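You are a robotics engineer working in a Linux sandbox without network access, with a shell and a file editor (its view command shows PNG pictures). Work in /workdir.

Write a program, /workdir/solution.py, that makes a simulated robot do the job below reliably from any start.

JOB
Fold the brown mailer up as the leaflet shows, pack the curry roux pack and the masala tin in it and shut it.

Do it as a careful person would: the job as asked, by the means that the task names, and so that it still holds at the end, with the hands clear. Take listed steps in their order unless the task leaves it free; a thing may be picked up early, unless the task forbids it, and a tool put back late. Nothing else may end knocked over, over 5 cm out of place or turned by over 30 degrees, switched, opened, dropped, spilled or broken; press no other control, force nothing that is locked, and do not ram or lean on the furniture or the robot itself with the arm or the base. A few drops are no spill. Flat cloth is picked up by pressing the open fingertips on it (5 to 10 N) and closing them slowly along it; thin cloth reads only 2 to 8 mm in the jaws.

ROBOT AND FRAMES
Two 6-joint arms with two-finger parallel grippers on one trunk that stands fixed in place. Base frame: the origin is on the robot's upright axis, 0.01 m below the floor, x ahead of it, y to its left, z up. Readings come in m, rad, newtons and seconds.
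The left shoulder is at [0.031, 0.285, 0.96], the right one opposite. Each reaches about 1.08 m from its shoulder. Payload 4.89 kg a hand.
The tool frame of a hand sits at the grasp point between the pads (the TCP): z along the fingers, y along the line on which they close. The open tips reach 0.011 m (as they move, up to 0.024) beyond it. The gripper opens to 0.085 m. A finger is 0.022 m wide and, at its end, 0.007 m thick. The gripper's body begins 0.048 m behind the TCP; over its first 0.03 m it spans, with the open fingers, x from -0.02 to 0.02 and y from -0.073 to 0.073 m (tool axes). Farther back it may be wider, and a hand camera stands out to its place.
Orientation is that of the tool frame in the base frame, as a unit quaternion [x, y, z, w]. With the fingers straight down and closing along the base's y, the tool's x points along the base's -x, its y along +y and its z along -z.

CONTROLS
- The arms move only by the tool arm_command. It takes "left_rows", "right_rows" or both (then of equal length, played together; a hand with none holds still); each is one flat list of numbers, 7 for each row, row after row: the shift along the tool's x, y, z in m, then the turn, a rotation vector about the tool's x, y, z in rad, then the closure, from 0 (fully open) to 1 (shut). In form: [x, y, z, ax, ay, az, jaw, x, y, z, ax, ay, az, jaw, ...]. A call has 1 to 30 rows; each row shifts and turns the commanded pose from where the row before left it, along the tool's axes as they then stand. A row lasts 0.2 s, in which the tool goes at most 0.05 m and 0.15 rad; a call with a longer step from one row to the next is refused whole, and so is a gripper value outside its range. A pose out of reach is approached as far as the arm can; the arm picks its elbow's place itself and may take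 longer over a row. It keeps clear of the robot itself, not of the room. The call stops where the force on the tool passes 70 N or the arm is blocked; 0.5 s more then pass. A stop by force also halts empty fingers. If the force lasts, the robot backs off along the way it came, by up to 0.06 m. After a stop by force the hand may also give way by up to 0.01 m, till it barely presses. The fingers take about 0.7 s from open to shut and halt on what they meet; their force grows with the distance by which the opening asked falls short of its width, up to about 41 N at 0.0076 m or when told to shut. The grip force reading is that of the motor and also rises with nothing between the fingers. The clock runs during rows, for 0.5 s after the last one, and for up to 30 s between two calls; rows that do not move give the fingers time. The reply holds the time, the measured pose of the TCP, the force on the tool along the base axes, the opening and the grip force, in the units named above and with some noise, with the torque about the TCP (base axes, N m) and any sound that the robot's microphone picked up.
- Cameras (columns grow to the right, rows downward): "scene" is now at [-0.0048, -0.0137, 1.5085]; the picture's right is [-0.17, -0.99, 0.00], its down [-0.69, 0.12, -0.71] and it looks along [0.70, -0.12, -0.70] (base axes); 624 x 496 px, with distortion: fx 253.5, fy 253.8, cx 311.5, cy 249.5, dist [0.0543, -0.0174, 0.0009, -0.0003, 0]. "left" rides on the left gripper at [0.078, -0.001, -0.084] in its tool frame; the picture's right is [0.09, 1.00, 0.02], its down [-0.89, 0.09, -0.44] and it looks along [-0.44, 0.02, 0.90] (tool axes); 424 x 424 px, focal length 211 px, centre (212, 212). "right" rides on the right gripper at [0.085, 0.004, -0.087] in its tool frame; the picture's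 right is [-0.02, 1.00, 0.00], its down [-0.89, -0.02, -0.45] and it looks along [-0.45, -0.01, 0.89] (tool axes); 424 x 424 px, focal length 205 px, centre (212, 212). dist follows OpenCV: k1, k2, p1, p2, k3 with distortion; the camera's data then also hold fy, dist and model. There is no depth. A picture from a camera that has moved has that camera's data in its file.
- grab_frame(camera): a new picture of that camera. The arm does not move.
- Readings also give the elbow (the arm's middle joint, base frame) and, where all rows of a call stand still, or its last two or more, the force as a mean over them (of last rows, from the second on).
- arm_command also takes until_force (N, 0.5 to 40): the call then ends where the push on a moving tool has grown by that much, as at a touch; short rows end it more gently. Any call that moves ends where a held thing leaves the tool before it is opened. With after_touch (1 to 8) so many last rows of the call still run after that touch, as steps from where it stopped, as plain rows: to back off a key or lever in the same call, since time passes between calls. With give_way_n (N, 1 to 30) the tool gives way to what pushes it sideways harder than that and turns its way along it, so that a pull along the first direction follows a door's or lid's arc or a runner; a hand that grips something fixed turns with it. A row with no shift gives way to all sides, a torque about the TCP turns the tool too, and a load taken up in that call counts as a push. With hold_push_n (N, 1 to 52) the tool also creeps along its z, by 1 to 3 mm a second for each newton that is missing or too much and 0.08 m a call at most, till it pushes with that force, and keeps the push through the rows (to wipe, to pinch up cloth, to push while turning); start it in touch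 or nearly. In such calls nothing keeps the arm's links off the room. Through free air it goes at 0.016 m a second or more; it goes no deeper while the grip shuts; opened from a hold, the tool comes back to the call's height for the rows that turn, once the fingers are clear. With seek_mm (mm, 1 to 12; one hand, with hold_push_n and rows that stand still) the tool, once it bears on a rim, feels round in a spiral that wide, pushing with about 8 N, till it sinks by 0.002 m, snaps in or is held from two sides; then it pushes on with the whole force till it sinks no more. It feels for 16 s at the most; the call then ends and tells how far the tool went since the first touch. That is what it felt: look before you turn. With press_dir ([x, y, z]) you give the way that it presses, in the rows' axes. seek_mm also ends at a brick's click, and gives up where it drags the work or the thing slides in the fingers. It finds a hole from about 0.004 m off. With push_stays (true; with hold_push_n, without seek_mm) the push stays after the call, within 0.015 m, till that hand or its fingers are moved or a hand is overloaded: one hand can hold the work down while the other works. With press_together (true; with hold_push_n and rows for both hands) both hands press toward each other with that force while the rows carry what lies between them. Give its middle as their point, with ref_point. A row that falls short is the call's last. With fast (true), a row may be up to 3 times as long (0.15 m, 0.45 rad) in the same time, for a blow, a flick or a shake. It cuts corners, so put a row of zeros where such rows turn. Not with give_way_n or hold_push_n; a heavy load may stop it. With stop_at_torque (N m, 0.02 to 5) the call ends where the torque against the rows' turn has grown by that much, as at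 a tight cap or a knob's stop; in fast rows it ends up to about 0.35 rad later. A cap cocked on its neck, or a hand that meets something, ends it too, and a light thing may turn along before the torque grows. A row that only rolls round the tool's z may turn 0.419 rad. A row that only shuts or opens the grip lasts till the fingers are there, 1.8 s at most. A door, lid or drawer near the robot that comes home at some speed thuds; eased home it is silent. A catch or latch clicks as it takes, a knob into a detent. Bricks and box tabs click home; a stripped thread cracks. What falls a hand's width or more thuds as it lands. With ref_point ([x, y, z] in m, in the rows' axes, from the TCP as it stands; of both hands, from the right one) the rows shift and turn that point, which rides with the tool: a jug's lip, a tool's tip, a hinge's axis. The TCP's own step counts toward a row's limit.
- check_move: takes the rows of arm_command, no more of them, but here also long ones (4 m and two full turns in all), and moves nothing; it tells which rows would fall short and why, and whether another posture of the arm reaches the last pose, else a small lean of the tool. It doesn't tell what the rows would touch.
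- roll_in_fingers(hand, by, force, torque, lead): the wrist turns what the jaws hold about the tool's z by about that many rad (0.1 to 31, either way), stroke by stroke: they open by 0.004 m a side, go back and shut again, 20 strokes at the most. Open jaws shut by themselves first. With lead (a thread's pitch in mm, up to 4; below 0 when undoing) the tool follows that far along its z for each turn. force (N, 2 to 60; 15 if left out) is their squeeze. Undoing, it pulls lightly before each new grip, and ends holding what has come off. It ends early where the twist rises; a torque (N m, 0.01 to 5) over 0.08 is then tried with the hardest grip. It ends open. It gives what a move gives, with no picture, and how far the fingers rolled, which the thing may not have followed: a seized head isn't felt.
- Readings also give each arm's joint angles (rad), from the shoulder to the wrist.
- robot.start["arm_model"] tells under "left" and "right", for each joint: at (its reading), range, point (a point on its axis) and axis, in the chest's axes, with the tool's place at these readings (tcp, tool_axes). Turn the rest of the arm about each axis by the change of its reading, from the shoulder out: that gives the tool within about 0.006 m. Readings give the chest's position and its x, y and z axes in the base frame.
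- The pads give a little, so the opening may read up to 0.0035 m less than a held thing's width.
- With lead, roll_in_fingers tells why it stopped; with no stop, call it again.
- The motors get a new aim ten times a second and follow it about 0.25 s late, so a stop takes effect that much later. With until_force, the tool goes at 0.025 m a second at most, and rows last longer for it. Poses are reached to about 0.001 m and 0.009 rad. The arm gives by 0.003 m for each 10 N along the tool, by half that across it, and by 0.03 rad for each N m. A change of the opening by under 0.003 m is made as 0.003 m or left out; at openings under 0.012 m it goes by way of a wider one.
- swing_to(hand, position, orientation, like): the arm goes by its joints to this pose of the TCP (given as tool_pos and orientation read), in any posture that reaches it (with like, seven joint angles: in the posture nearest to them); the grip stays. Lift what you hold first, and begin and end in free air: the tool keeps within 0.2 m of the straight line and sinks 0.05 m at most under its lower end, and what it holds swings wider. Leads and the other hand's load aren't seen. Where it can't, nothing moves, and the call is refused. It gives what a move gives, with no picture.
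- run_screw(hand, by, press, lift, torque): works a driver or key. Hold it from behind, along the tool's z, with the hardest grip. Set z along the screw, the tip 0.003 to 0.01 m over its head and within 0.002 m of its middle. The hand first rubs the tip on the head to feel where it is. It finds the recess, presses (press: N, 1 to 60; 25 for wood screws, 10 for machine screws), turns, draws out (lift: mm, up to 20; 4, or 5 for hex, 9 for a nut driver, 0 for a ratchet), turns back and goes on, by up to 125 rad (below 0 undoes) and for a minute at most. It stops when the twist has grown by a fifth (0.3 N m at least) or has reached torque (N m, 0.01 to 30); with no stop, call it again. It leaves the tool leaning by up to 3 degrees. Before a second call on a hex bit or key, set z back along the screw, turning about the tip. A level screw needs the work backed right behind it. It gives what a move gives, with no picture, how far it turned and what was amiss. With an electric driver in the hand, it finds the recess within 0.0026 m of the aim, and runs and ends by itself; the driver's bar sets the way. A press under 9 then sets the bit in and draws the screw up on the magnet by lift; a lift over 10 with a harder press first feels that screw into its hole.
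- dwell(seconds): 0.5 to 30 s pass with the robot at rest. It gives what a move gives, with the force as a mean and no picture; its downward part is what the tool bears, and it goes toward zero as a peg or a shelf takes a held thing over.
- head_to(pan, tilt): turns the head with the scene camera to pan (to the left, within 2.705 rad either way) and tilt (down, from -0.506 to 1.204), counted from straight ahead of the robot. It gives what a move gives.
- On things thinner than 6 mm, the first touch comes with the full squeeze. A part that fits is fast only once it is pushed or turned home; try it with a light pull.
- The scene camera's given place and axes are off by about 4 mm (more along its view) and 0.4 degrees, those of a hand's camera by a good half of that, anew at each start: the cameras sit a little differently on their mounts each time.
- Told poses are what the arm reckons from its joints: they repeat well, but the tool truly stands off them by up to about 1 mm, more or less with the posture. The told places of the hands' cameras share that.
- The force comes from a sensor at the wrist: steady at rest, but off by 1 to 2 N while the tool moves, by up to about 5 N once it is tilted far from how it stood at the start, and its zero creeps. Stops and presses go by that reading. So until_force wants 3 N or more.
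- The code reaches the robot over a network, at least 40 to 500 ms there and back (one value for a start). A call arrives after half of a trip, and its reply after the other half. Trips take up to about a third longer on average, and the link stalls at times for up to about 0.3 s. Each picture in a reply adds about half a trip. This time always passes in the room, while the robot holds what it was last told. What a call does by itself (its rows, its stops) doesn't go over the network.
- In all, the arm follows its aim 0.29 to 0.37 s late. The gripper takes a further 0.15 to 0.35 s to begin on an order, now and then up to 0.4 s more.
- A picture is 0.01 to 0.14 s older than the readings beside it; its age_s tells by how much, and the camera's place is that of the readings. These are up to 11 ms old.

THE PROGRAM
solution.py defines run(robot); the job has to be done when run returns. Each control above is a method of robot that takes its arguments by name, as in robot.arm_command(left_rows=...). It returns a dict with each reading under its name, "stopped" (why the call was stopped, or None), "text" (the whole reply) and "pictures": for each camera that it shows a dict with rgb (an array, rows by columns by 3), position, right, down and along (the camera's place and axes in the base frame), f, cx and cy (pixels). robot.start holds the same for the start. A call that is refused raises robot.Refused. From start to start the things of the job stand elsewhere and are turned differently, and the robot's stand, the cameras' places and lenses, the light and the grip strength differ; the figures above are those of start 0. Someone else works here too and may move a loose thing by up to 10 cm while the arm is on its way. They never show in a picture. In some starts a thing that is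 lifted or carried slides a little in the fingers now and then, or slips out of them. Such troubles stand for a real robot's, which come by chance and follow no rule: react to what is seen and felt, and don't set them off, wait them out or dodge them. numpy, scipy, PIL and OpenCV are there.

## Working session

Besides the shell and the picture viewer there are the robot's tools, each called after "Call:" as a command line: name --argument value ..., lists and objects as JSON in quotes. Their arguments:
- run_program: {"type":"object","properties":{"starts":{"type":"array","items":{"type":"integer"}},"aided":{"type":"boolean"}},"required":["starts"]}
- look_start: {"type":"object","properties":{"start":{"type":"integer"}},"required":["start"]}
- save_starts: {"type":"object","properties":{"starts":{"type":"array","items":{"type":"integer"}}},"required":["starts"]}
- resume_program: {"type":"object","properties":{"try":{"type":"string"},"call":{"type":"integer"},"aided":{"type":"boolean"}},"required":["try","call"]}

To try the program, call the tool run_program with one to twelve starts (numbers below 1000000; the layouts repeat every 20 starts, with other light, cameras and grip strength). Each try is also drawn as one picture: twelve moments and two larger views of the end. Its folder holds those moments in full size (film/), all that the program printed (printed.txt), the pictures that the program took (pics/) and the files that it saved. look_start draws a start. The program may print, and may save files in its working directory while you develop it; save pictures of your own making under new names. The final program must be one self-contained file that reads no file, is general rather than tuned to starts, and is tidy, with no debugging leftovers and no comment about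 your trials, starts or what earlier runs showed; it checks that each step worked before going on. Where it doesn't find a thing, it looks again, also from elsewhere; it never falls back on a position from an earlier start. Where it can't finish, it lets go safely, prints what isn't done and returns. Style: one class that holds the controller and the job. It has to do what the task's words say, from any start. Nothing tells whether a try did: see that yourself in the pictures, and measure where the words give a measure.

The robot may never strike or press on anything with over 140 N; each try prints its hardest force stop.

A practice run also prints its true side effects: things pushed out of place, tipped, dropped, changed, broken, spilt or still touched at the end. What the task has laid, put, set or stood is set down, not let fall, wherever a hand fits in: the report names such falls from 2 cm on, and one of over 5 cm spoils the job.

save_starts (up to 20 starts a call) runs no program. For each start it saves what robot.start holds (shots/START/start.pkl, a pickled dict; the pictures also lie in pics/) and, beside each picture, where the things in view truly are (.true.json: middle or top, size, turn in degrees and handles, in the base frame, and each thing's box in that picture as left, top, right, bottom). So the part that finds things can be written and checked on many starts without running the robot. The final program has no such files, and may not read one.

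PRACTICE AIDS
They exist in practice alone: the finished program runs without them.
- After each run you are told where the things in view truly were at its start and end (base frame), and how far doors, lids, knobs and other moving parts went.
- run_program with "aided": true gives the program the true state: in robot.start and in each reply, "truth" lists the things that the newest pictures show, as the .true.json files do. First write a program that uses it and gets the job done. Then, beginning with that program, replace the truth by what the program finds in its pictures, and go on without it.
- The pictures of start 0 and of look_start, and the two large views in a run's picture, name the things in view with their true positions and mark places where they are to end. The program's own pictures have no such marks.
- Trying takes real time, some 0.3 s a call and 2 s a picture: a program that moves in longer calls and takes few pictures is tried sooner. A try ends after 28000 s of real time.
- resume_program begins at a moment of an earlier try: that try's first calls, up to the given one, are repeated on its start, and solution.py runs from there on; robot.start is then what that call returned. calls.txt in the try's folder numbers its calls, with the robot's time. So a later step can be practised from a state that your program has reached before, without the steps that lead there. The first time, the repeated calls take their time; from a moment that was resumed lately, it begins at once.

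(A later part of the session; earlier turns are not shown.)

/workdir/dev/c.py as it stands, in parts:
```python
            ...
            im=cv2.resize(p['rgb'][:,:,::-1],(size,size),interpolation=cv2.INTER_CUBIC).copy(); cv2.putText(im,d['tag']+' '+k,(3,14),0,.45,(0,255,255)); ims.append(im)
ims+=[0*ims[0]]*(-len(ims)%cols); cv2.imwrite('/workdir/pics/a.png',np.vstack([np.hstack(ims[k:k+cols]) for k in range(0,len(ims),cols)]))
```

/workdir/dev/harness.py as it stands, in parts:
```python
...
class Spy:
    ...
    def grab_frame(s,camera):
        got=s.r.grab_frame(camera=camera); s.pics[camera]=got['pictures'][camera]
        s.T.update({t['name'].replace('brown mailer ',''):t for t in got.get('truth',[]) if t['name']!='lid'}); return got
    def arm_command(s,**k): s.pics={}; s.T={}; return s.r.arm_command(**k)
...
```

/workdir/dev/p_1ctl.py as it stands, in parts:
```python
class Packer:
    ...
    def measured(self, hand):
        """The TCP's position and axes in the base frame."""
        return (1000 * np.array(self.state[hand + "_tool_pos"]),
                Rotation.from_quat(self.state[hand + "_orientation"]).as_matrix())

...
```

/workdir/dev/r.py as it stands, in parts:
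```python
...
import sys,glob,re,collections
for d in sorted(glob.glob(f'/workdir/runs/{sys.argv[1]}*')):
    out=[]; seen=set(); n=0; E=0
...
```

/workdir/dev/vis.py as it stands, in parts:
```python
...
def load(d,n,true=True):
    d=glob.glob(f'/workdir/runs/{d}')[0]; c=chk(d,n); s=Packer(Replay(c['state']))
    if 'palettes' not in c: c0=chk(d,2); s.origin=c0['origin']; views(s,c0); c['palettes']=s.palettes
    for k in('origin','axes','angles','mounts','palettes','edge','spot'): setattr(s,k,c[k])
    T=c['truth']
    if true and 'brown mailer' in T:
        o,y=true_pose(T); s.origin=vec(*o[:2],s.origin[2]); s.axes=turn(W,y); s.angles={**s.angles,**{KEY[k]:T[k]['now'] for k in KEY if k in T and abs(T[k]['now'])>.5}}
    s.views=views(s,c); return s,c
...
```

Call:
run_program --starts '[120,121,122,123,125,127,131,133,135,137]'

```text
start 120: the program ran to its end; ended at 940 s after 379 calls; force stops 0; side effects: none; picture: runs/045_start120/film.png
truly, at the start (base frame, m): brown mailer middle [0.708, 0.024, 0.751], turned -97.0 degrees; curry roux pack middle [0.942, 0.215, 0.759], turned -31.0 degrees; brown mailer inside top [0.712, 0.024, 0.753], turned -97.0 degrees; masala tin middle [0.789, -0.364, 0.759], turned -104.0 degrees; brown mailer right front ear middle [0.613, -0.078, 0.751], turned to -0.0 degrees (shut 90.0, open 0.0); brown mailer right inner wall middle [0.685, -0.168, 0.751], turned to -0.0 degrees (shut 90.0, open 0.0); brown mailer right wall top middle [0.689, -0.134, 0.751], turned to -0.0 degrees (shut 90.0, open 0.0); brown mailer right outer wall middle [0.693, -0.1, 0.751], turned to -0.0 degrees (shut 90.0, open 0.0); brown mailer front wall middle [0.625, 0.034, 0.751], turned to 0.0 degrees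 (shut 90.0, open 0.0); brown mailer right back ear middle [0.775, -0.097, 0.751], turned to 0.0 degrees (shut 90.0, open 0.0); onion jar middle [0.269, 0.92, 0.774], turned -95.0 degrees
truly, at the end (base frame, m): brown mailer left wall top middle [0.657, 0.088, 0.814], turned to 92.8 degrees (shut 90.0, open 0.0); brown mailer right wall top middle [0.672, -0.091, 0.814], turned to 93.4 degrees (shut 90.0, open 0.0); brown mailer left lid wing middle [0.659, 0.076, 0.789], turned to 100.8 degrees (shut 90.0, open 0.0); brown mailer right lid wing middle [0.672, -0.079, 0.789], turned to 100.5 degrees (shut 90.0, open 0.0); brown mailer left outer wall middle [0.657, 0.092, 0.783], turned to 89.6 degrees (shut 90.0, open 0.0); brown mailer right outer wall middle [0.672, -0.095, 0.783], turned to 89.6 degrees (shut 90.0, open 0.0); brown mailer left inner wall middle [0.657, 0.085, 0.783], turned to 86.6 degrees (shut 90.0, open 0.0); brown mailer right inner wall middle [0.672, -0.088, 0.783], turned to 85.9 degrees (shut 90.0, open 0.0); brown mailer lid middle [0.665, -0.001, 0.812], turned to 91.5 degrees (shut 90.0, open 0.0); brown mailer front wall middle [0.613, -0.006, 0.783], turned to 89.2 degrees (shut 90.0, open 0.0); brown mailer back wall middle [0.715, 0.003, 0.783], turned to 91.2 degrees (shut 90.0, open 0.0)
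truly, parts that move: brown mailer right front ear turns from 90 (shut) to 0 (open) degrees: -0 at the start, -38.5 to 169.2 on the way, 89.7 at the end; brown mailer right inner wall turns from 90 (shut) to 0 (open) degrees: -0 at the start, -0 to 102.2 on the way, 85.9 at the end; brown mailer right wall top turns from 90 (shut) to 0 (open) degrees: -0 at the start, -0 to 98.5 on the way, 93.4 at the end; brown mailer right outer wall turns from 90 (shut) to 0 (open) degrees: -0 at the start, -0 to 90.5 on the way, 89.6 at the end; brown mailer front wall turns from 90 (shut) to 0 (open) degrees: 0 at the start, 0 to 149.4 on the way, 89.2 at the end; brown mailer right back ear turns from 90 (shut) to 0 (open) degrees: 0 at the start, -38.2 to 158.8 on the way, 90 at the end; brown mailer left back ear turns from 90 (shut) to 0 (open) degrees: 0 at the start, -38.2 to 159.7 on the way, 90 at the end; brown mailer right lid wing turns from 90 (shut) to 0 (open) degrees: 0 at the start, 0 to 168.2 on the way, 100.5 at the end

start 121: the program ran to its end; ended at 1060 s after 400 calls; force stops 0; side effects: none; picture: runs/045_start121/film.png
truly, at the start (base frame, m): brown mailer middle [0.792, 0.099, 0.747], turned -114.0 degrees; curry roux pack middle [1.046, 0.371, 0.756], turned 179.0 degrees; brown mailer inside top [0.796, 0.097, 0.749], turned -114.0 degrees; masala tin middle [0.856, -0.26, 0.755], turned -94.0 degrees; brown mailer left front ear middle [0.764, 0.235, 0.747], turned to -0.0 degrees (shut 90.0, open 0.0); brown mailer right inner wall middle [0.713, -0.078, 0.747], turned to -0.0 degrees (shut 90.0, open 0.0); brown mailer front wall middle [0.717, 0.133, 0.747], turned to 0.0 degrees (shut 90.0, open 0.0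); brown mailer right wall top middle [0.727, -0.047, 0.747], turned to -0.0 degrees (shut 90.0, open 0.0); brown mailer right front ear middle [0.672, 0.029, 0.747], turned to -0.0 degrees (shut 90.0, open 0.0); brown mailer left wall top middle [0.857, 0.245, 0.747], turned to -0.0 degrees (shut 90.0, open 0.0); brown mailer left outer wall middle [0.843, 0.213, 0.747], turned to -0.0 degrees (shut 90.0, open 0.0); brown mailer right outer wall middle [0.742, -0.015, 0.747], turned to -0.0 degrees (shut 90.0, open 0.0); brown mailer left inner wall middle [0.871, 0.276, 0.747], turned to -0.0 degrees (shut 90.0, open 0.0); brown mailer right back ear middle [0.821, -0.037, 0.747], turned to 0.0 degrees (shut 90.0, open 0.0); brown mailer left back ear middle [0.913, 0.168, 0.747], turned to 0.0 degrees (shut 90.0, open 0.0)
truly, at the end (base frame, m): brown mailer right wall top middle [0.697, -0.09, 0.81], turned to 93.2 degrees (shut 90.0, open 0.0); brown mailer left wall top middle [0.687, 0.09, 0.81], turned to 93.3 degrees (shut 90.0, open 0.0); brown mailer right lid wing middle [0.698, -0.078, 0.785], turned to 100.0 degrees (shut 90.0, open 0.0); brown mailer left lid wing middle [0.689, 0.078, 0.785], turned to 100.9 degrees (shut 90.0, open 0.0); brown mailer right outer wall middle [0.697, -0.093, 0.779], turned to 89.6 degrees (shut 90.0, open 0.0); brown mailer left outer wall middle [0.687, 0.094, 0.779], turned to 89.6 degrees (shut 90.0, open 0.0); brown mailer right inner wall middle [0.697, -0.086, 0.779], turned to 86.1 degrees (shut 90.0, open 0.0); brown mailer left inner wall middle [0.687, 0.087, 0.779], turned to 86.1 degrees (shut 90.0, open 0.0); brown mailer lid middle [0.692, 0.0, 0.808], turned to 91.5 degrees (shut 90.0, open 0.0);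 brown mailer back wall middle [0.743, 0.003, 0.779], turned to 91.2 degrees (shut 90.0, open 0.0); brown mailer front wall middle [0.64, -0.003, 0.779], turned to 89.2 degrees (shut 90.0, open 0.0)
truly, parts that move: brown mailer left front ear turns from 90 (shut) to 0 (open) degrees: -0 at the start, -35.9 to 168.4 on the way, 89.5 at the end; brown mailer right inner wall turns from 90 (shut) to 0 (open) degrees: -0 at the start, -0 to 101.7 on the way, 86.1 at the end; brown mailer front wall turns from 90 (shut) to 0 (open) degrees: 0 at the start, 0 to 148.8 on the way, 89.2 at the end; brown mailer right wall top turns from 90 (shut) to 0 (open) degrees: -0 at the start, -0 to 98.6 on the way, 93.2 at the end; brown mailer right front ear turns from 90 (shut) to 0 (open) degrees: -0 at the start, -35.9 to 165.8 on the way, 89.7 at the end; brown mailer left wall top turns from 90 (shut) to 0 (open) degrees: -0 at the start, -0 to 98.6 on the way, 93.3 at the end; brown mailer left outer wall turns from 90 (shut) to 0 (open) degrees: -0 at the start, -0.1 to 90.7 on the way, 89.6 at the end; brown mailer right outer wall turns from 90 (shut) to 0 (open) degrees: -0 at the start, -0 to 90.4 on the way, 89.6 at the end

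start 122: the program ran to its end; ended at 999 s after 397 calls; force stops 0; side effects: none; picture: runs/045_start122/film.png
truly, at the start (base frame, m): brown mailer middle [0.755, 0.059, 0.748], turned -122.0 degrees; curry roux pack middle [0.999, 0.502, 0.755], turned -46.0 degrees; brown mailer inside top [0.759, 0.057, 0.749], turned -122.0 degrees; masala tin middle [0.99, -0.172, 0.755], turned 115.0 degrees; brown mailer right inner wall middle [0.653, -0.106, 0.748], turned to -0.0 degrees (shut 90.0, open 0.0); brown mailer right wall top middle [0.671, -0.077, 0.748], turned to -0.0 degrees (shut 90.0, open 0.0); brown mailer right outer wall middle [0.689, -0.047, 0.748], turned to -0.0 degrees (shut 90.0, open 0.0); brown mailer right front ear middle [0.627, 0.006, 0.748], turned to -0.0 degrees (shut 90.0, open 0.0); brown mailer right back ear middle [0.765, -0.08, 0.748], turned to 0.0 degrees (shut 90.0, open 0.0); brown mailer right lid wing middle [0.839, -0.118, 0.748], turned to 0.0 degrees (shut 90.0, open 0.0); brown mailer front wall middle [0.685, 0.102, 0.748], turned to 0.0 degrees (shut 90.0, open 0.0); brown mailer back wall middle [0.826, 0.015, 0.748], turned to -0.0 degrees (shut 90.0, open 0.0)
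truly, at the end (base frame, m): brown mailer right wall top middle [0.693, -0.089, 0.811], turned to 93.3 degrees (shut 90.0, open 0.0); brown mailer left wall top middle [0.683, 0.091, 0.811], turned to 93.0 degrees (shut 90.0, open 0.0); brown mailer right lid wing middle [0.694, -0.077, 0.786], turned to 100.9 degrees (shut 90.0, open 0.0); brown mailer left lid wing middle [0.685, 0.078, 0.786], turned to 100.7 degrees (shut 90.0, open 0.0); brown mailer right outer wall middle [0.694, -0.093, 0.78], turned to 89.6 degrees (shut 90.0, open 0.0); brown mailer left outer wall middle [0.683, 0.094, 0.78], turned to 89.6 degrees (shut 90.0, open 0.0); brown mailer right inner wall middle [0.693, -0.086, 0.78], turned to 86.1 degrees (shut 90.0, open 0.0); brown mailer left inner wall middle [0.683, 0.087, 0.78], turned to 86.3 degrees (shut 90.0, open 0.0); brown mailer lid middle [0.689, 0.001, 0.809], turned to 91.5 degrees (shut 90.0, open 0.0); brown mailer front wall middle [0.636, -0.002, 0.779], turned to 89.2 degrees (shut 90.0, open 0.0); brown mailer back wall middle [0.739, 0.003, 0.78], turned to 91.2 degrees (shut 90.0, open 0.0)
truly, parts that move: brown mailer right inner wall turns from 90 (shut) to 0 (open) degrees: -0 at the start, -0 to 103.1 on the way, 86.1 at the end; brown mailer right wall top turns from 90 (shut) to 0 (open) degrees: -0 at the start, -0 to 98.5 on the way, 93.3 at the end; brown mailer right outer wall turns from 90 (shut) to 0 (open) degrees: -0 at the start, -0 to 90.5 on the way, 89.6 at the end; brown mailer right front ear turns from 90 (shut) to 0 (open) degrees: -0 at the start, -40.8 to 168.9 on the way, 89.5 at the end; brown mailer right back ear turns from 90 (shut) to 0 (open) degrees: 0 at the start, -41.1 to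 158.4 on the way, 90 at the end; brown mailer right lid wing turns from 90 (shut) to 0 (open) degrees: 0 at the start, 0 to 168.9 on the way, 100.9 at the end; brown mailer front wall turns from 90 (shut) to 0 (open) degrees: 0 at the start, 0 to 150 on the way, 89.2 at the end; brown mailer back wall turns from 90 (shut) to 0 (open) degrees: -0 at the start, -0.1 to 151.3 on the way, 91.2 at the end

start 123: the program ran to its end; ended at 1352 s after 505 calls; force stops 0; side effects: none; picture: runs/045_start123/film.png
truly, at the start (base frame, m): brown mailer middle [0.831, -0.018, 0.744], turned 121.0 degrees; curry roux pack middle [0.902, 0.219, 0.752], turned -125.0 degrees; brown mailer inside top [0.827, -0.02, 0.745], turned 121.0 degrees; masala tin middle [0.932, -0.354, 0.751], turned -81.0 degrees; brown mailer right inner wall middle [0.732, 0.148, 0.744], turned to 0.0 degrees (shut 90.0, open 0.0); brown mailer right wall top middle [0.75, 0.119, 0.744], turned to -0.0 degrees (shut 90.0, open 0.0); brown mailer right back ear middle [0.703, 0.037, 0.744], turned to 0.0 degrees (shut 90.0, open 0.0); brown mailer right lid wing middle [0.636, -0.011, 0.744], turned to 0.0 degrees (shut 90.0, open 0.0); brown mailer right outer wall middle [0.767, 0.089, 0.744], turned to -0.0 degrees (shut 90.0, open 0.0); brown mailer right front ear middle [0.844, 0.12, 0.744], turned to -0.0 degrees (shut 90.0, open 0.0); brown mailer back wall middle [0.759, -0.061, 0.744], turned to -0.0 degrees (shut 90.0, open 0.0); brown mailer lid middle [0.689, -0.102, 0.744], turned to -0.0 degrees (shut 90.0, open 0.0); brown mailer tuck flap middle [0.622, -0.141, 0.744], turned to -0.0 degrees (shut 90.0, open 0.0); brown mailer front wall middle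 [0.902, 0.024, 0.744], turned to 0.0 degrees (shut 90.0, open 0.0)
truly, at the end (base frame, m): brown mailer left wall top middle [0.748, 0.09, 0.807], turned to 93.1 degrees (shut 90.0, open 0.0); brown mailer right wall top middle [0.763, -0.09, 0.807], turned to 93.2 degrees (shut 90.0, open 0.0); brown mailer left lid wing middle [0.751, 0.077, 0.782], turned to 100.8 degrees (shut 90.0, open 0.0); brown mailer right lid wing middle [0.764, -0.078, 0.782], turned to 100.5 degrees (shut 90.0, open 0.0); brown mailer left outer wall middle [0.748, 0.093, 0.776], turned to 89.6 degrees (shut 90.0, open 0.0); brown mailer left inner wall middle [0.749, 0.086, 0.776], turned to 86.2 degrees (shut 90.0, open 0.0); brown mailer right outer wall middle [0.763, -0.093, 0.776], turned to 89.6 degrees (shut 90.0, open 0.0); brown mailer right inner wall middle [0.763, -0.086, 0.776], turned to 86.1 degrees (shut 90.0, open 0.0); brown mailer lid middle [0.756, 0.0, 0.804], turned to 91.5 degrees (shut 90.0, open 0.0); brown mailer back wall middle [0.806, 0.004, 0.775], turned to 91.2 degrees (shut 90.0, open 0.0); brown mailer front wall middle [0.704, -0.004, 0.775], turned to 89.2 degrees (shut 90.0, open 0.0); brown mailer tuck flap middle [0.707, -0.004, 0.774], turned to 88.1 degrees (shut 90.0, open 0.0)
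truly, parts that move: brown mailer right inner wall turns from 90 (shut) to 0 (open) degrees: 0 at the start, 0 to 105.2 on the way, 86.1 at the end; brown mailer right wall top turns from 90 (shut) to 0 (open) degrees: -0 at the start, -0 to 98.6 on the way, 93.2 at the end; brown mailer right back ear turns from 90 (shut) to 0 (open) degrees: 0 at the start, -31.5 to 159.3 on the way, 90 at the end; brown mailer right lid wing turns from 90 (shut) to 0 (open) degrees: 0 at the start, 0 to 168.1 on the way, 100.5 at the end; brown mailer right outer wall turns from 90 (shut) to 0 (open) degrees: -0 at the start, -1.4 to 90.4 on the way, 89.6 at the end; brown mailer right front ear turns from 90 (shut) to 0 (open) degrees: -0 at the start, -42.9 to 167 on the way, 89.5 at the end; brown mailer back wall turns from 90 (shut) to 0 (open) degrees: -0 at the start, -0.1 to 149.3 on the way, 91.2 at the end; brown mailer lid turns from 90 (shut) to 0 (open) degrees: -0 at the start, -18.5 to 91.5 on the way, 91.5 at the end
Trouble with making room on the left: the fingers found nothing to bear on.
Trouble with packing the curry roux pack: a move was stopped: stopped in row 4 (left hand): the held thing left the tool; the commanded pose is now the measured one.
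Trouble with packing the masala tin: a move was stopped: stopped in row 9 (right hand): the held thing left the tool; the commanded pose is now the measured one.

start 125: the program ran to its end; ended at 1114 s after 447 calls; force stops 0; side effects: none; picture: runs/045_start125/film.png
truly, at the start (base frame, m): brown mailer middle [0.881, -0.16, 0.737], turned 99.0 degrees; curry roux pack middle [0.955, 0.204, 0.745], turned -45.0 degrees; brown mailer inside top [0.878, -0.161, 0.739], turned 99.0 degrees; masala tin middle [0.911, -0.431, 0.745], turned -174.0 degrees; brown mailer left lid wing middle [0.736, -0.29, 0.737], turned to 0.0 degrees (shut 90.0, open 0.0); brown mailer tuck flap middle [0.642, -0.198, 0.737], turned to -0.0 degrees (shut 90.0, open 0.0); brown mailer lid middle [0.719, -0.186, 0.737], turned to -0.0 degrees (shut 90.0, open 0.0); brown mailer left back ear middle [0.819, -0.284, 0.737], turned to 0.0 degrees (shut 90.0, open 0.0); brown mailer back wall middle [0.799, -0.173, 0.737], turned to -0.0 degrees (shut 90.0, open 0.0); brown mailer right inner wall middle [0.851, 0.031, 0.737], turned to -0.0 degrees (shut 90.0, open 0.0); brown mailer left inner wall middle [0.912, -0.351, 0.737], turned to -0.0 degrees (shut 90.0, open 0.0); brown mailer left wall top middle [0.907, -0.318, 0.737], turned to -0.0 degrees (shut 90.0, open 0.0); brown mailer left outer wall middle [0.901, -0.284, 0.737], turned to -0.0 degrees (shut 90.0, open 0.0); brown mailer right lid wing middle [0.703, -0.082, 0.737], turned to 0.0 degrees (shut 90.0, open 0.0); brown mailer right wall top middle [0.856, -0.002, 0.737], turned to -0.0 degrees (shut 90.0, open 0.0); brown mailer right back ear middle [0.783, -0.062, 0.737], turned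 to 0.0 degrees (shut 90.0, open 0.0)
truly, at the end (base frame, m): brown mailer right wall top middle [0.726, -0.091, 0.8], turned to 93.2 degrees (shut 90.0, open 0.0); brown mailer left wall top middle [0.713, 0.089, 0.8], turned to 92.9 degrees (shut 90.0, open 0.0); brown mailer left lid wing middle [0.715, 0.077, 0.775], turned to 101.2 degrees (shut 90.0, open 0.0); brown mailer right lid wing middle [0.726, -0.078, 0.775], turned to 100.3 degrees (shut 90.0, open 0.0); brown mailer right outer wall middle [0.726, -0.094, 0.769], turned to 89.6 degrees (shut 90.0, open 0.0); brown mailer left outer wall middle [0.713, 0.092, 0.769], turned to 89.6 degrees (shut 90.0, open 0.0); brown mailer right inner wall middle [0.725, -0.087, 0.769], turned to 86.1 degrees (shut 90.0, open 0.0); brown mailer left inner wall middle [0.713, 0.085, 0.769], turned to 86.4 degrees (shut 90.0, open 0.0); brown mailer lid middle [0.72, -0.001, 0.798], turned to 91.5 degrees (shut 90.0, open 0.0); brown mailer front wall middle [0.668, -0.004, 0.769], turned to 89.2 degrees (shut 90.0, open 0.0); brown mailer back wall middle [0.77, 0.003, 0.769], turned to 91.2 degrees (shut 90.0, open 0.0)
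truly, parts that move: brown mailer left lid wing turns from 90 (shut) to 0 (open) degrees: 0 at the start, 0 to 169.3 on the way, 101.2 at the end; brown mailer tuck flap turns from 90 (shut) to 0 (open) degrees: -0 at the start, -0.7 to 115.2 on the way, 88.1 at the end; brown mailer lid turns from 90 (shut) to 0 (open) degrees: -0 at the start, -16.8 to 91.5 on the way, 91.5 at the end; brown mailer left back ear turns from 90 (shut) to 0 (open) degrees: 0 at the start, -36.7 to 158.8 on the way, 89.9 at the end; brown mailer back wall turns from 90 (shut) to 0 (open) degrees: -0 at the start, -0.1 to 150.2 on the way, 91.2 at the end; brown mailer right inner wall turns from 90 (shut) to 0 (open) degrees: -0 at the start, -0 to 104.6 on the way, 86.1 at the end; brown mailer left inner wall turns from 90 (shut) to 0 (open) degrees: -0 at the start, -0 to 103.5 on the way, 86.4 at the end; brown mailer left wall top turns from 90 (shut) to 0 (open) degrees: -0 at the start, -0 to 98.6 on the way, 92.9 at the end

start 127: the program ran to its end; ended at 991 s after 418 calls; force stops 0; side effects: none; picture: runs/045_start127/film.png
truly, at the start (base frame, m): brown mailer middle [0.753, 0.076, 0.742], turned -86.0 degrees; curry roux pack middle [0.983, 0.39, 0.75], turned 91.0 degrees; brown mailer inside top [0.757, 0.077, 0.744], turned -86.0 degrees; masala tin middle [0.907, -0.109, 0.749], turned -24.0 degrees; brown mailer right front ear middle [0.679, -0.042, 0.742], turned to -0.0 degrees (shut 90.0, open 0.0); brown mailer right inner wall middle [0.767, -0.117, 0.742], turned to -0.0 degrees (shut 90.0, open 0.0); brown mailer right wall top middle [0.764, -0.083, 0.742], turned to -0.0 degrees (shut 90.0, open 0.0); brown mailer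 right outer wall middle [0.762, -0.048, 0.742], turned to -0.0 degrees (shut 90.0, open 0.0); brown mailer left front ear middle [0.663, 0.183, 0.742], turned to -0.0 degrees (shut 90.0, open 0.0); brown mailer left inner wall middle [0.738, 0.27, 0.742], turned to -0.0 degrees (shut 90.0, open 0.0); brown mailer front wall middle [0.67, 0.07, 0.742], turned to 0.0 degrees (shut 90.0, open 0.0); brown mailer left wall top middle [0.741, 0.236, 0.742], turned to -0.0 degrees (shut 90.0, open 0.0); brown mailer left outer wall middle [0.744, 0.201, 0.742], turned to -0.0 degrees (shut 90.0, open 0.0)
truly, at the end (base frame, m): brown mailer right wall top middle [0.666, -0.091, 0.805], turned to 93.3 degrees (shut 90.0, open 0.0); brown mailer left wall top middle [0.659, 0.089, 0.805], turned to 93.2 degrees (shut 90.0, open 0.0); brown mailer right lid wing middle [0.667, -0.079, 0.78], turned to 100.2 degrees (shut 90.0, open 0.0); brown mailer left lid wing middle [0.661, 0.077, 0.78], turned to 100.3 degrees (shut 90.0, open 0.0); brown mailer right outer wall middle [0.666, -0.094, 0.774], turned to 89.6 degrees (shut 90.0, open 0.0); brown mailer left outer wall middle [0.658, 0.093, 0.774], turned to 89.6 degrees (shut 90.0, open 0.0); brown mailer right inner wall middle [0.666, -0.087, 0.774], turned to 86.0 degrees (shut 90.0, open 0.0); brown mailer left inner wall middle [0.659, 0.085, 0.774], turned to 86.2 degrees (shut 90.0, open 0.0); brown mailer lid middle [0.663, -0.001, 0.803], turned to 91.5 degrees (shut 90.0, open 0.0); brown mailer back wall middle [0.713, 0.001, 0.774], turned to 91.2 degrees (shut 90.0, open 0.0); brown mailer front wall middle [0.61, -0.003, 0.773], turned to 89.2 degrees (shut 90.0, open 0.0)
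truly, parts that move: brown mailer right front ear turns from 90 (shut) to 0 (open) degrees: -0 at the start, -31.6 to 166.3 on the way, 89.4 at the end; brown mailer right inner wall turns from 90 (shut) to 0 (open) degrees: -0 at the start, -0 to 102.2 on the way, 86 at the end; brown mailer right wall top turns from 90 (shut) to 0 (open) degrees: -0 at the start, -0 to 98.6 on the way, 93.3 at the end; brown mailer right outer wall turns from 90 (shut) to 0 (open) degrees: -0 at the start, -0 to 90.4 on the way, 89.6 at the end; brown mailer left front ear turns from 90 (shut) to 0 (open) degrees: -0 at the start, -31.6 to 166.8 on the way, 90 at the end; brown mailer left inner wall turns from 90 (shut) to 0 (open) degrees: -0 at the start, -0 to 102.6 on the way, 86.2 at the end; brown mailer front wall turns from 90 (shut) to 0 (open) degrees: 0 at the start, 0 to 147.8 on the way, 89.2 at the end; brown mailer left wall top turns from 90 (shut) to 0 (open) degrees: -0 at the start, -0 to 98.6 on the way, 93.2 at the end
Trouble with packing the masala tin: a move was stopped: stopped in row 4 (right hand): the held thing left the tool; the commanded pose is now the measured one.

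start 131: the program ran to its end; ended at 1028 s after 426 calls; force stops 0; side effects: none; picture: runs/045_start131/film.png
truly, at the start (base frame, m): brown mailer middle [0.799, -0.044, 0.732], turned 35.0 degrees; curry roux pack middle [0.868, 0.479, 0.74], turned -93.0 degrees; brown mailer inside top [0.797, -0.041, 0.733], turned 35.0 degrees; masala tin middle [1.029, -0.268, 0.739], turned 19.0 degrees; brown mailer left inner wall middle [0.641, -0.157, 0.732], turned to -0.0 degrees (shut 90.0, open 0.0); brown mailer left front ear middle [0.754, -0.176, 0.732], turned to -0.0 degrees (shut 90.0, open 0.0); brown mailer left wall top middle [0.669, -0.137, 0.732], turned to -0.0 degrees (shut 90.0, open 0.0); brown mailer left outer wall middle [0.697, -0.117, 0.732], turned to -0.0 degrees (shut 90.0, open 0.0); brown mailer tuck flap middle [0.659, 0.153, 0.732], turned to -0.0 degrees (shut 90.0, open 0.0); brown mailer front wall middle [0.847, -0.112, 0.732], turned to 0.0 degrees (shut 90.0, open 0.0); brown mailer left back ear middle [0.66, -0.043, 0.732], turned to 0.0 degrees (shut 90.0, open 0.0); brown mailer lid middle [0.704, 0.09, 0.732], turned to -0.0 degrees (shut 90.0, open 0.0); brown mailer left lid wing middle [0.618, 0.029, 0.732], turned to 0.0 degrees (shut 90.0, open 0.0); brown mailer right lid wing middle [0.79, 0.15, 0.732], turned to 0.0 degrees (shut 90.0, open 0.0); brown mailer back wall middle [0.751, 0.023, 0.732], turned to -0.0 degrees (shut 90.0, open 0.0)
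truly, at the end (base frame, m): brown mailer left wall top middle [0.73, 0.091, 0.794], turned to 93.2 degrees (shut 90.0, open 0.0); brown mailer right wall top middle [0.738, -0.09, 0.794], turned to 93.3 degrees (shut 90.0, open 0.0); brown mailer left lid wing middle [0.732, 0.078, 0.77], turned to 100.8 degrees (shut 90.0, open 0.0); brown mailer right lid wing middle [0.739, -0.077, 0.77], turned to 100.2 degrees (shut 90.0, open 0.0); brown mailer left outer wall middle [0.73, 0.094, 0.763], turned to 89.6 degrees (shut 90.0, open 0.0); brown mailer right outer wall middle [0.738, -0.093, 0.763], turned to 89.6 degrees (shut 90.0, open 0.0); brown mailer left inner wall middle [0.73, 0.087, 0.764], turned to 86.2 degrees (shut 90.0, open 0.0); brown mailer right inner wall middle [0.738, -0.086, 0.764], turned to 86.1 degrees (shut 90.0, open 0.0); brown mailer lid middle [0.734, 0.001, 0.792], turned to 91.5 degrees (shut 90.0, open 0.0); brown mailer back wall middle [0.785, 0.003, 0.763], turned to 91.2 degrees (shut 90.0, open 0.0); brown mailer front wall middle [0.682, -0.002, 0.763], turned to 89.2 degrees (shut 90.0, open 0.0)
truly, parts that move: brown mailer left inner wall turns from 90 (shut) to 0 (open) degrees: -0 at the start, -1 to 103.9 on the way, 86.2 at the end; brown mailer left front ear turns from 90 (shut) to 0 (open) degrees: -0 at the start, -43.2 to 168.8 on the way, 89.5 at the end; brown mailer left wall top turns from 90 (shut) to 0 (open) degrees: -0 at the start, -1.5 to 98.4 on the way, 93.2 at the end; brown mailer left outer wall turns from 90 (shut) to 0 (open) degrees: -0 at the start, -0.1 to 90.5 on the way, 89.6 at the end; brown mailer tuck flap turns from 90 (shut) to 0 (open) degrees: -0 at the start, -0.8 to 115.3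 on the way, 88.1 at the end; brown mailer front wall turns from 90 (shut) to 0 (open) degrees: 0 at the start, 0 to 150.6 on the way, 89.2 at the end; brown mailer left back ear turns from 90 (shut) to 0 (open) degrees: 0 at the start, -42 to 159.3 on the way, 90 at the end; brown mailer lid turns from 90 (shut) to 0 (open) degrees: -0 at the start, -18.7 to 91.5 on the way, 91.5 at the end

start 133: the program ran to its end; ended at 1059 s after 451 calls; force stops 0; side effects: none; picture: runs/045_start133/film.png
truly, at the start (base frame, m): brown mailer middle [0.807, -0.195, 0.744], turned -162.0 degrees; curry roux pack middle [0.852, 0.13, 0.751], turned 110.0 degrees; brown mailer inside top [0.808, -0.199, 0.745], turned -162.0 degrees; masala tin middle [0.817, -0.578, 0.751], turned -36.0 degrees; brown mailer right front ear middle [0.675, -0.151, 0.744], turned to -0.0 degrees (shut 90.0, open 0.0); brown mailer front wall middle [0.782, -0.116, 0.744], turned to 0.0 degrees (shut 90.0, open 0.0)
truly, at the end (base frame, m): brown mailer right wall top middle [0.678, -0.09, 0.806], turned to 93.2 degrees (shut 90.0, open 0.0); brown mailer left wall top middle [0.665, 0.089, 0.806], turned to 93.4 degrees (shut 90.0, open 0.0); brown mailer right lid wing middle [0.678, -0.078, 0.782], turned to 100.5 degrees (shut 90.0, open 0.0); brown mailer left lid wing middle [0.667, 0.077, 0.782], turned to 100.4 degrees (shut 90.0, open 0.0); brown mailer right outer wall middle [0.678, -0.094, 0.775], turned to 89.6 degrees (shut 90.0, open 0.0); brown mailer left outer wall middle [0.665, 0.093, 0.775], turned to 89.6 degrees (shut 90.0, open 0.0); brown mailer right inner wall middle [0.677, -0.087, 0.776], turned to 86.1 degrees (shut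 90.0, open 0.0); brown mailer left inner wall middle [0.665, 0.086, 0.776], turned to 85.9 degrees (shut 90.0, open 0.0); brown mailer lid middle [0.672, 0.0, 0.804], turned to 91.5 degrees (shut 90.0, open 0.0); brown mailer front wall middle [0.62, -0.004, 0.775], turned to 89.2 degrees (shut 90.0, open 0.0); brown mailer back wall middle [0.722, 0.003, 0.775], turned to 91.2 degrees (shut 90.0, open 0.0)
truly, parts that move: brown mailer right front ear turns from 90 (shut) to 0 (open) degrees: -0 at the start, -38.5 to 168.7 on the way, 90 at the end; brown mailer front wall turns from 90 (shut) to 0 (open) degrees: 0 at the start, 0 to 149.4 on the way, 89.2 at the end; brown mailer left front ear turns from 90 (shut) to 0 (open) degrees: -0 at the start, -38.5 to 165.9 on the way, 89.5 at the end; brown mailer left outer wall turns from 90 (shut) to 0 (open) degrees: -0 at the start, -0.1 to 90.6 on the way, 89.6 at the end; brown mailer back wall turns from 90 (shut) to 0 (open) degrees: -0 at the start, -0 to 151.1 on the way, 91.2 at the end; brown mailer right outer wall turns from 90 (shut) to 0 (open) degrees: -0 at the start, -0 to 90.5 on the way, 89.6 at the end; brown mailer left back ear turns from 90 (shut) to 0 (open) degrees: 0 at the start, -40.4 to 160.3 on the way, 90 at the end; brown mailer left inner wall turns from 90 (shut) to 0 (open) degrees: -0 at the start, -0 to 102.8 on the way, 85.9 at the end

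start 135: the program ran to its end; ended at 1102 s after 469 calls; force stops 0; side effects: none; picture: runs/045_start135/film.png
truly, at the start (base frame, m): brown mailer middle [0.788, -0.212, 0.737], turned -125.0 degrees; curry roux pack middle [0.905, 0.076, 0.744], turned 31.0 degrees; brown mailer inside top [0.791, -0.215, 0.738], turned -125.0 degrees; masala tin middle [0.832, -0.446, 0.744], turned 39.0 degrees; brown mailer right inner wall middle [0.678, -0.372, 0.737], turned to -0.0 degrees (shut 90.0, open 0.0); brown mailer right front ear middle [0.657, -0.259, 0.737], turned to -0.0 degrees (shut 90.0, open 0.0); brown mailer right wall top middle [0.697, -0.344, 0.737], turned to -0.0 degrees (shut 90.0, open 0.0); brown mailer left front ear middle [0.785, -0.073, 0.737], turned to -0.0 degrees (shut 90.0, open 0.0); brown mailer right outer wall middle [0.717, -0.315, 0.737], turned to -0.0 degrees (shut 90.0, open 0.0); brown mailer front wall middle [0.72, -0.165, 0.737], turned to 0.0 degrees (shut 90.0, open 0.0); brown mailer right back ear middle [0.791, -0.351, 0.737], turned to 0.0 degrees (shut 90.0, open 0.0); brown mailer left outer wall middle [0.859, -0.109, 0.737], turned to -0.0 degrees (shut 90.0, open 0.0); brown mailer left wall top middle [0.879, -0.081, 0.737], turned to -0.0 degrees (shut 90.0, open 0.0); brown mailer left inner wall middle [0.898, -0.053, 0.737], turned to -0.0 degrees (shut 90.0, open 0.0)
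truly, at the end (base frame, m): brown mailer left wall top middle [0.681, 0.09, 0.8], turned to 93.1 degrees (shut 90.0, open 0.0); brown mailer right wall top middle [0.697, -0.09, 0.8], turned to 93.2 degrees (shut 90.0, open 0.0); brown mailer left lid wing middle [0.684, 0.078, 0.775], turned to 100.2 degrees (shut 90.0, open 0.0); brown mailer right lid wing middle [0.698, -0.077, 0.775], turned to 100.3 degrees (shut 90.0, open 0.0); brown mailer left outer wall middle [0.681, 0.093, 0.768], turned to 89.6 degrees (shut 90.0, open 0.0); brown mailer right outer wall middle [0.697, -0.093, 0.768], turned to 89.6 degrees (shut 90.0, open 0.0); brown mailer left inner wall middle [0.681, 0.086, 0.769], turned to 86.2 degrees (shut 90.0, open 0.0); brown mailer right inner wall middle [0.697, -0.086, 0.769], turned to 86.1 degrees (shut 90.0, open 0.0); brown mailer lid middle [0.689, 0.0, 0.797], turned to 91.5 degrees (shut 90.0, open 0.0); brown mailer back wall middle [0.74, 0.005, 0.768], turned to 91.2 degrees (shut 90.0, open 0.0); brown mailer front wall middle [0.637, -0.004, 0.768], turned to 89.2 degrees (shut 90.0, open 0.0)
truly, parts that move: brown mailer right inner wall turns from 90 (shut) to 0 (open) degrees: -0 at the start, -0 to 103 on the way, 86.1 at the end; brown mailer right front ear turns from 90 (shut) to 0 (open) degrees: -0 at the start, -50.5 to 166.8 on the way, 90 at the end; brown mailer right wall top turns from 90 (shut) to 0 (open) degrees: -0 at the start, -0 to 98.6 on the way, 93.2 at the end; brown mailer left front ear turns from 90 (shut) to 0 (open) degrees: -0 at the start, -50.5 to 166.3 on the way, 90 at the end; brown mailer right outer wall turns from 90 (shut) to 0 (open) degrees: -0 at the start, -0 to 90.4 on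 the way, 89.6 at the end; brown mailer front wall turns from 90 (shut) to 0 (open) degrees: 0 at the start, 0 to 152.6 on the way, 89.2 at the end; brown mailer right back ear turns from 90 (shut) to 0 (open) degrees: 0 at the start, -35 to 160.1 on the way, 90 at the end; brown mailer left outer wall turns from 90 (shut) to 0 (open) degrees: -0 at the start, -0.1 to 90.6 on the way, 89.6 at the end
Trouble with packing the masala tin: a move was stopped: stopped in row 4 (right hand): the held thing left the tool; the commanded pose is now the measured one.
Trouble with packing the masala tin: a move was stopped: stopped in row 4 (right hand): the held thing left the tool; the commanded pose is now the measured one.

start 137: the program ran to its end; ended at 1292 s after 487 calls; force stops 0; side effects: none; picture: runs/045_start137/film.png
truly, at the start (base frame, m): brown mailer middle [0.859, 0.063, 0.749], turned 86.0 degrees; curry roux pack middle [1.03, 0.409, 0.756], turned 180.0 degrees; brown mailer inside top [0.855, 0.063, 0.75], turned 86.0 degrees; masala tin middle [0.954, -0.317, 0.757], turned 0.0 degrees; brown mailer right lid wing middle [0.703, 0.18, 0.749], turned to 0.0 degrees (shut 90.0, open 0.0); brown mailer right back ear middle [0.786, 0.181, 0.749], turned to 0.0 degrees (shut 90.0, open 0.0); brown mailer right inner wall middle [0.873, 0.256, 0.749], turned to -0.0 degrees (shut 90.0, open 0.0); brown mailer right wall top middle [0.871, 0.222, 0.749], turned to -0.0 degrees (shut 90.0, open 0.0); brown mailer tuck flap middle [0.618, 0.081, 0.749], turned to -0.0 degrees (shut 90.0, open 0.0); brown mailer right outer wall middle [0.868, 0.188, 0.749], turned to -0.0 degrees (shut 90.0, open 0.0); brown mailer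 lid middle [0.695, 0.075, 0.749], turned to -0.0 degrees (shut 90.0, open 0.0); brown mailer back wall middle [0.776, 0.069, 0.749], turned to -0.0 degrees (shut 90.0, open 0.0)
truly, at the end (base frame, m): brown mailer right wall top middle [0.772, -0.091, 0.812], turned to 93.2 degrees (shut 90.0, open 0.0); brown mailer left wall top middle [0.76, 0.089, 0.812], turned to 93.0 degrees (shut 90.0, open 0.0); brown mailer right lid wing middle [0.773, -0.078, 0.787], turned to 100.7 degrees (shut 90.0, open 0.0); brown mailer left lid wing middle [0.763, 0.077, 0.787], turned to 100.9 degrees (shut 90.0, open 0.0); brown mailer right outer wall middle [0.773, -0.094, 0.781], turned to 89.6 degrees (shut 90.0, open 0.0); brown mailer left outer wall middle [0.76, 0.093, 0.781], turned to 89.6 degrees (shut 90.0, open 0.0); brown mailer right inner wall middle [0.772, -0.087, 0.781], turned to 86.1 degrees (shut 90.0, open 0.0); brown mailer left inner wall middle [0.76, 0.085, 0.781], turned to 86.3 degrees (shut 90.0, open 0.0); brown mailer lid middle [0.767, -0.001, 0.809], turned to 91.5 degrees (shut 90.0, open 0.0); brown mailer front wall middle [0.714, -0.004, 0.78], turned to 89.2 degrees (shut 90.0, open 0.0); brown mailer back wall middle [0.817, 0.003, 0.78], turned to 91.2 degrees (shut 90.0, open 0.0)
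truly, parts that move: brown mailer right lid wing turns from 90 (shut) to 0 (open) degrees: 0 at the start, 0 to 168.4 on the way, 100.7 at the end; brown mailer right back ear turns from 90 (shut) to 0 (open) degrees: 0 at the start, -36.6 to 159.7 on the way, 90 at the end; brown mailer right inner wall turns from 90 (shut) to 0 (open) degrees: -0 at the start, -0 to 104.8 on the way, 86.1 at the end; brown mailer right wall top turns from 90 (shut) to 0 (open) degrees: -0 at the start, -0 to 98.6 on the way, 93.2 at the end; brown mailer tuck flap turns from 90 (shut) to 0 (open) degrees: -0 at the start, -0.9 to 115.3 on the way, 88.1 at the end; brown mailer right outer wall turns from 90 (shut) to 0 (open) degrees: -0 at the start, -0 to 90.4 on the way, 89.6 at the end; brown mailer lid turns from 90 (shut) to 0 (open) degrees: -0 at the start, -19 to 91.5 on the way, 91.5 at the end; brown mailer back wall turns from 90 (shut) to 0 (open) degrees: -0 at the start, -0 to 150.2 on the way, 91.2 at the end
Trouble with packing the masala tin: a move was stopped: stopped in row 4 (right hand): the held thing left the tool; the commanded pose is now the measured one.
```

```bash
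cd /workdir; cat > dev/endpics.py <<'EOF'
"""endpics.py run : for each start the box before the tuck is creased, and at the end"""
import sys,glob,cv2,numpy as np
A=[];B=[]
for d in sorted(glob.glob(f'/workdir/runs/{sys.argv[1]}*')):
    fs=sorted(glob.glob(d+'/pics/*left.png'))
    import json
    high=[f for f in fs if json.load(open(f[:-4]+'.json'))['position'][2]>1.05]
    a=cv2.resize(cv2.imread(high[-1])[10:190,150:370],(220,180)); cv2.putText(a,d.split('start')[-1],(3,14),0,.5,(255,255,255),1); A.append(a)
    B.append(cv2.resize(cv2.imread(fs[-1])[0:230,70:350],(220,180)))
n=min(6,(len(A)+1)//2); rows=[]
for k in range(0,len(A),n):
    for L in (A,B): rows.append(np.hstack(L[k:k+n]+[0*L[0]]*(n-len(L[k:k+n]))))
cv2.imwrite('/workdir/pics/a.png',np.uint8(255*(np.vstack(rows)/255.)**.7))
EOF
python3 dev/endpics.py 045; python3 - <<'EOF'
import re
for s in (123,127,135,137):
    L=[l.split() for l in open(f'/workdir/runs/045_start{s}/calls.txt') if l[0].isdigit()]
    T=[float(l[1]) for l in L]; dw=[i for i,l in enumerate(L) if l[3]=='dwell']
    a,b=dw[5]+70,dw[6]-8
    print(s,' '.join((f'[{L[i][0]}]' if int(L[i][0])%20==0 else '')+('g' if L[i][3]=='grab_frame' else f'{T[i]-T[i-1]:.1f}') for i in range(a,b)).replace('g g','gg').replace('g g','gg'))
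EOF
```

```text
123 2.4 [280]7.7 1.2 ggg 6.5 1.3 g 2.6 2.3 7.0 2.4 5.0 ggg 6.3 g 2.4 2.8 [300]gg 5.0 1.2 g 3.7 2.8 2.4 1.8 2.4 gg 3.6 g 6.6 g 1.8 2.2 1.8 1.8 [320]2.4 1.7 3.0 2.6 1.8 5.1 ggg 6.4 g 2.4 2.8 gg 4.8 1.2 g 6.6 g [340]1.8 2.3 1.8 1.9 1.9 2.3 1.6 1.2 5.4 3.9 1.4 5.2 2.9 2.7 1.8 5.1 1.2 ggg [360]6.6 1.2 g 2.4 2.8 gg 4.9 1.2 g 3.4 g 1.9 2.2 1.8 1.9 1.8 1.6 1.2 2.6 [380]3.0 2.7 1.8 5.0 ggg 6.6 g 2.5 2.9 gg 4.8 g 3.4 g 1.9 2.3 1.8 [400]1.9 1.8 1.7 1.3 4.2 3.8 1.5 4.7 2.6 2.9 1.9 5.2 1.2 gg
127 gg 6.0 0.9 g 2.1 1.3 6.8 2.3 4.7 0.9 ggg [240]6.0 g 2.0 2.5 gg 4.4 0.9 g 3.1 1.0 2.5 1.7 1.5 2.1 gg 3.1 g 3.0 [260]0.9 g 1.4 1.9 1.5 2.4 1.9 1.3 0.9 3.1 3.7 1.1 4.9 2.1 2.3 1.6 4.9 0.9 gg [280]g 6.0 g 1.9 2.5 gg 4.3 0.9 g 2.9 g 1.3 1.9 1.5 2.0 1.5 2.7 2.3 1.6 [300]4.9 0.9 ggg 5.9 g 2.0 2.5 gg 4.4 g 2.9 g 1.3 1.9 1.5 1.6 1.5 [320]1.3 1.1 3.9 3.7 1.1 4.6 2.1 2.3 1.5 4.9 g
135 7.7 0.9 ggg 6.0 0.9 g 2.2 [260]2.0 6.8 2.1 4.7 1.0 ggg 5.9 g 2.0 2.6 gg 4.4 0.9 g 5.8 0.9 g [280]1.4 1.9 1.6 1.5 1.5 1.6 1.9 1.4 0.9 4.7 1.0 3.5 1.1 4.9 2.5 2.3 1.5 5.0 0.9 g [300]gg 6.0 g 2.0 2.5 gg 4.7 g 3.0 g 1.4 2.0 1.5 2.2 1.1 2.4 2.3 1.6 [320]4.9 ggg 6.0 0.9 g 2.0 2.5 gg 4.5 1.0 g 3.0 g 1.4 1.9 1.6 2.0 [340]1.0 2.4 2.3 1.6 4.9 1.0 ggg 6.0 g 2.0 2.5 gg 4.4 1.0 g 3.0 1.0 [360]g 1.4 1.9 1.6 1.5 1.6 1.3 1.0 3.9 0.9 3.6 1.1 4.3 2.2 2.5 1.6 4.7 0.9 gg
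137 2.4 7.7 1.2 [280]ggg 6.4 1.2 g 2.6 2.2 7.0 2.5 5.0 1.2 ggg 6.4 1.2 g 2.3 2.8 [300]gg 6.1 1.1 g 3.5 1.2 2.8 2.7 1.9 2.4 gg 3.7 g 5.4 1.2 g 1.7 2.2 [320]1.8 1.8 2.5 2.2 1.6 1.2 4.2 1.2 4.0 1.4 5.1 2.5 2.6 1.8 5.2 1.4 ggg 7.3 [340]g 2.4 2.8 gg 4.9 g 3.5 1.2 2.8 1.6 1.8 2.6 1.2 gg 3.4 g 3.4 g [360]1.8 2.2 1.8 2.3 2.6 2.6 1.8 5.2 ggg 6.6 1.2 g 2.4 1.2 2.8 gg 4.7 [380]g 3.3 1.2 g 1.8 2.2 1.8 1.8 1.8 1.8 1.6 1.2 4.2 3.8 1.4 4.9 2.2 2.8 2.0 5.2 [400]gg
```

View /workdir/pics/a.png

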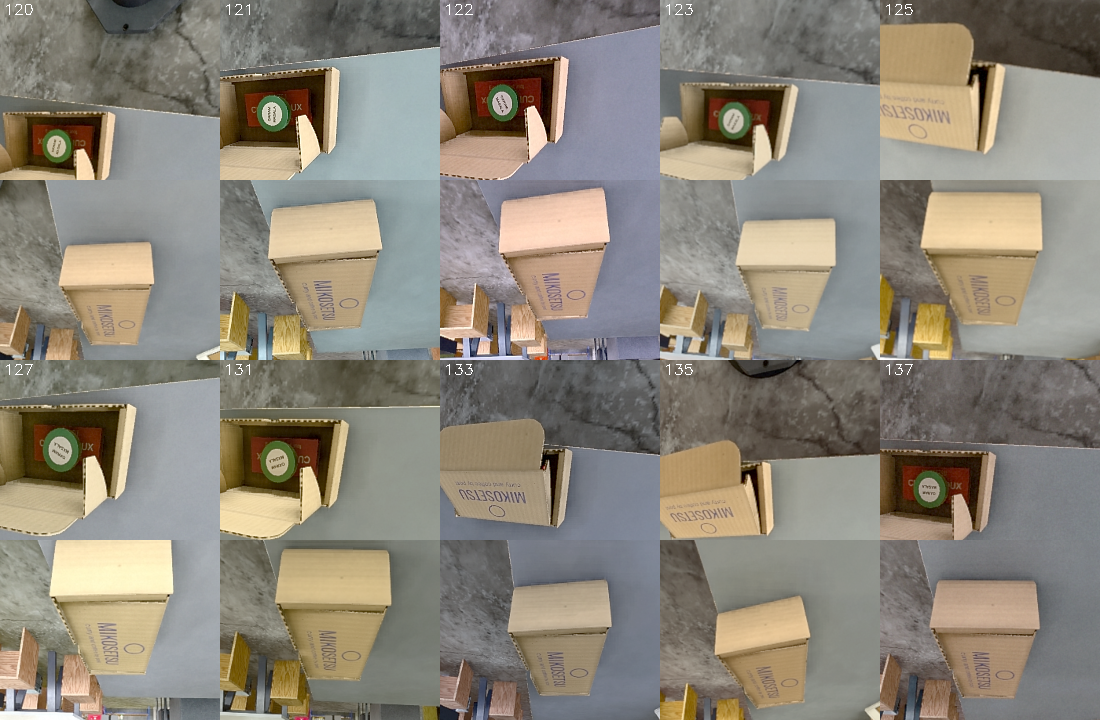

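```bash
cd /workdir && sed -n '308,320p' runs/045_start135/calls.txt | tr '\n' ';'; cat > solution.py <<'EOF'
import numpy as np
def run(robot):
    def show(st):
        t=[x for x in robot.grab_frame(camera='right').get('truth',[]) if x['name']=='masala tin']
        print(st['t'],st['right_opening'],st['right_finger_force'],st['right_contact_force'],st['stopped'],t and ((1000*(np.array(t[0]['centre'])-st['right_tool_pos'])).round(1),t[0]['size'],t[0]['tilt']))
    st=robot.start; g=st['right_opening']*1000; show(st)
    for k in range(4):
        g-=3.1; print('ask',round(g,1),end=' ')
        show(robot.arm_command(right_rows=[0,0,0,0,0,0,1-g/85]*4))
EOF
```

```text
308 750.0 s arm_command;309 750.0 s grab_frame;310 753.0 s arm_command;311 753.1 s grab_frame;312 754.5 s arm_command;313 756.5 s arm_command;314 758.0 s arm_command;315 760.2 s arm_command;316 761.3 s arm_command;317 763.7 s arm_command;318 766.0 s arm_command;319 767.6 s arm_command;320 772.5 s arm_command;
```

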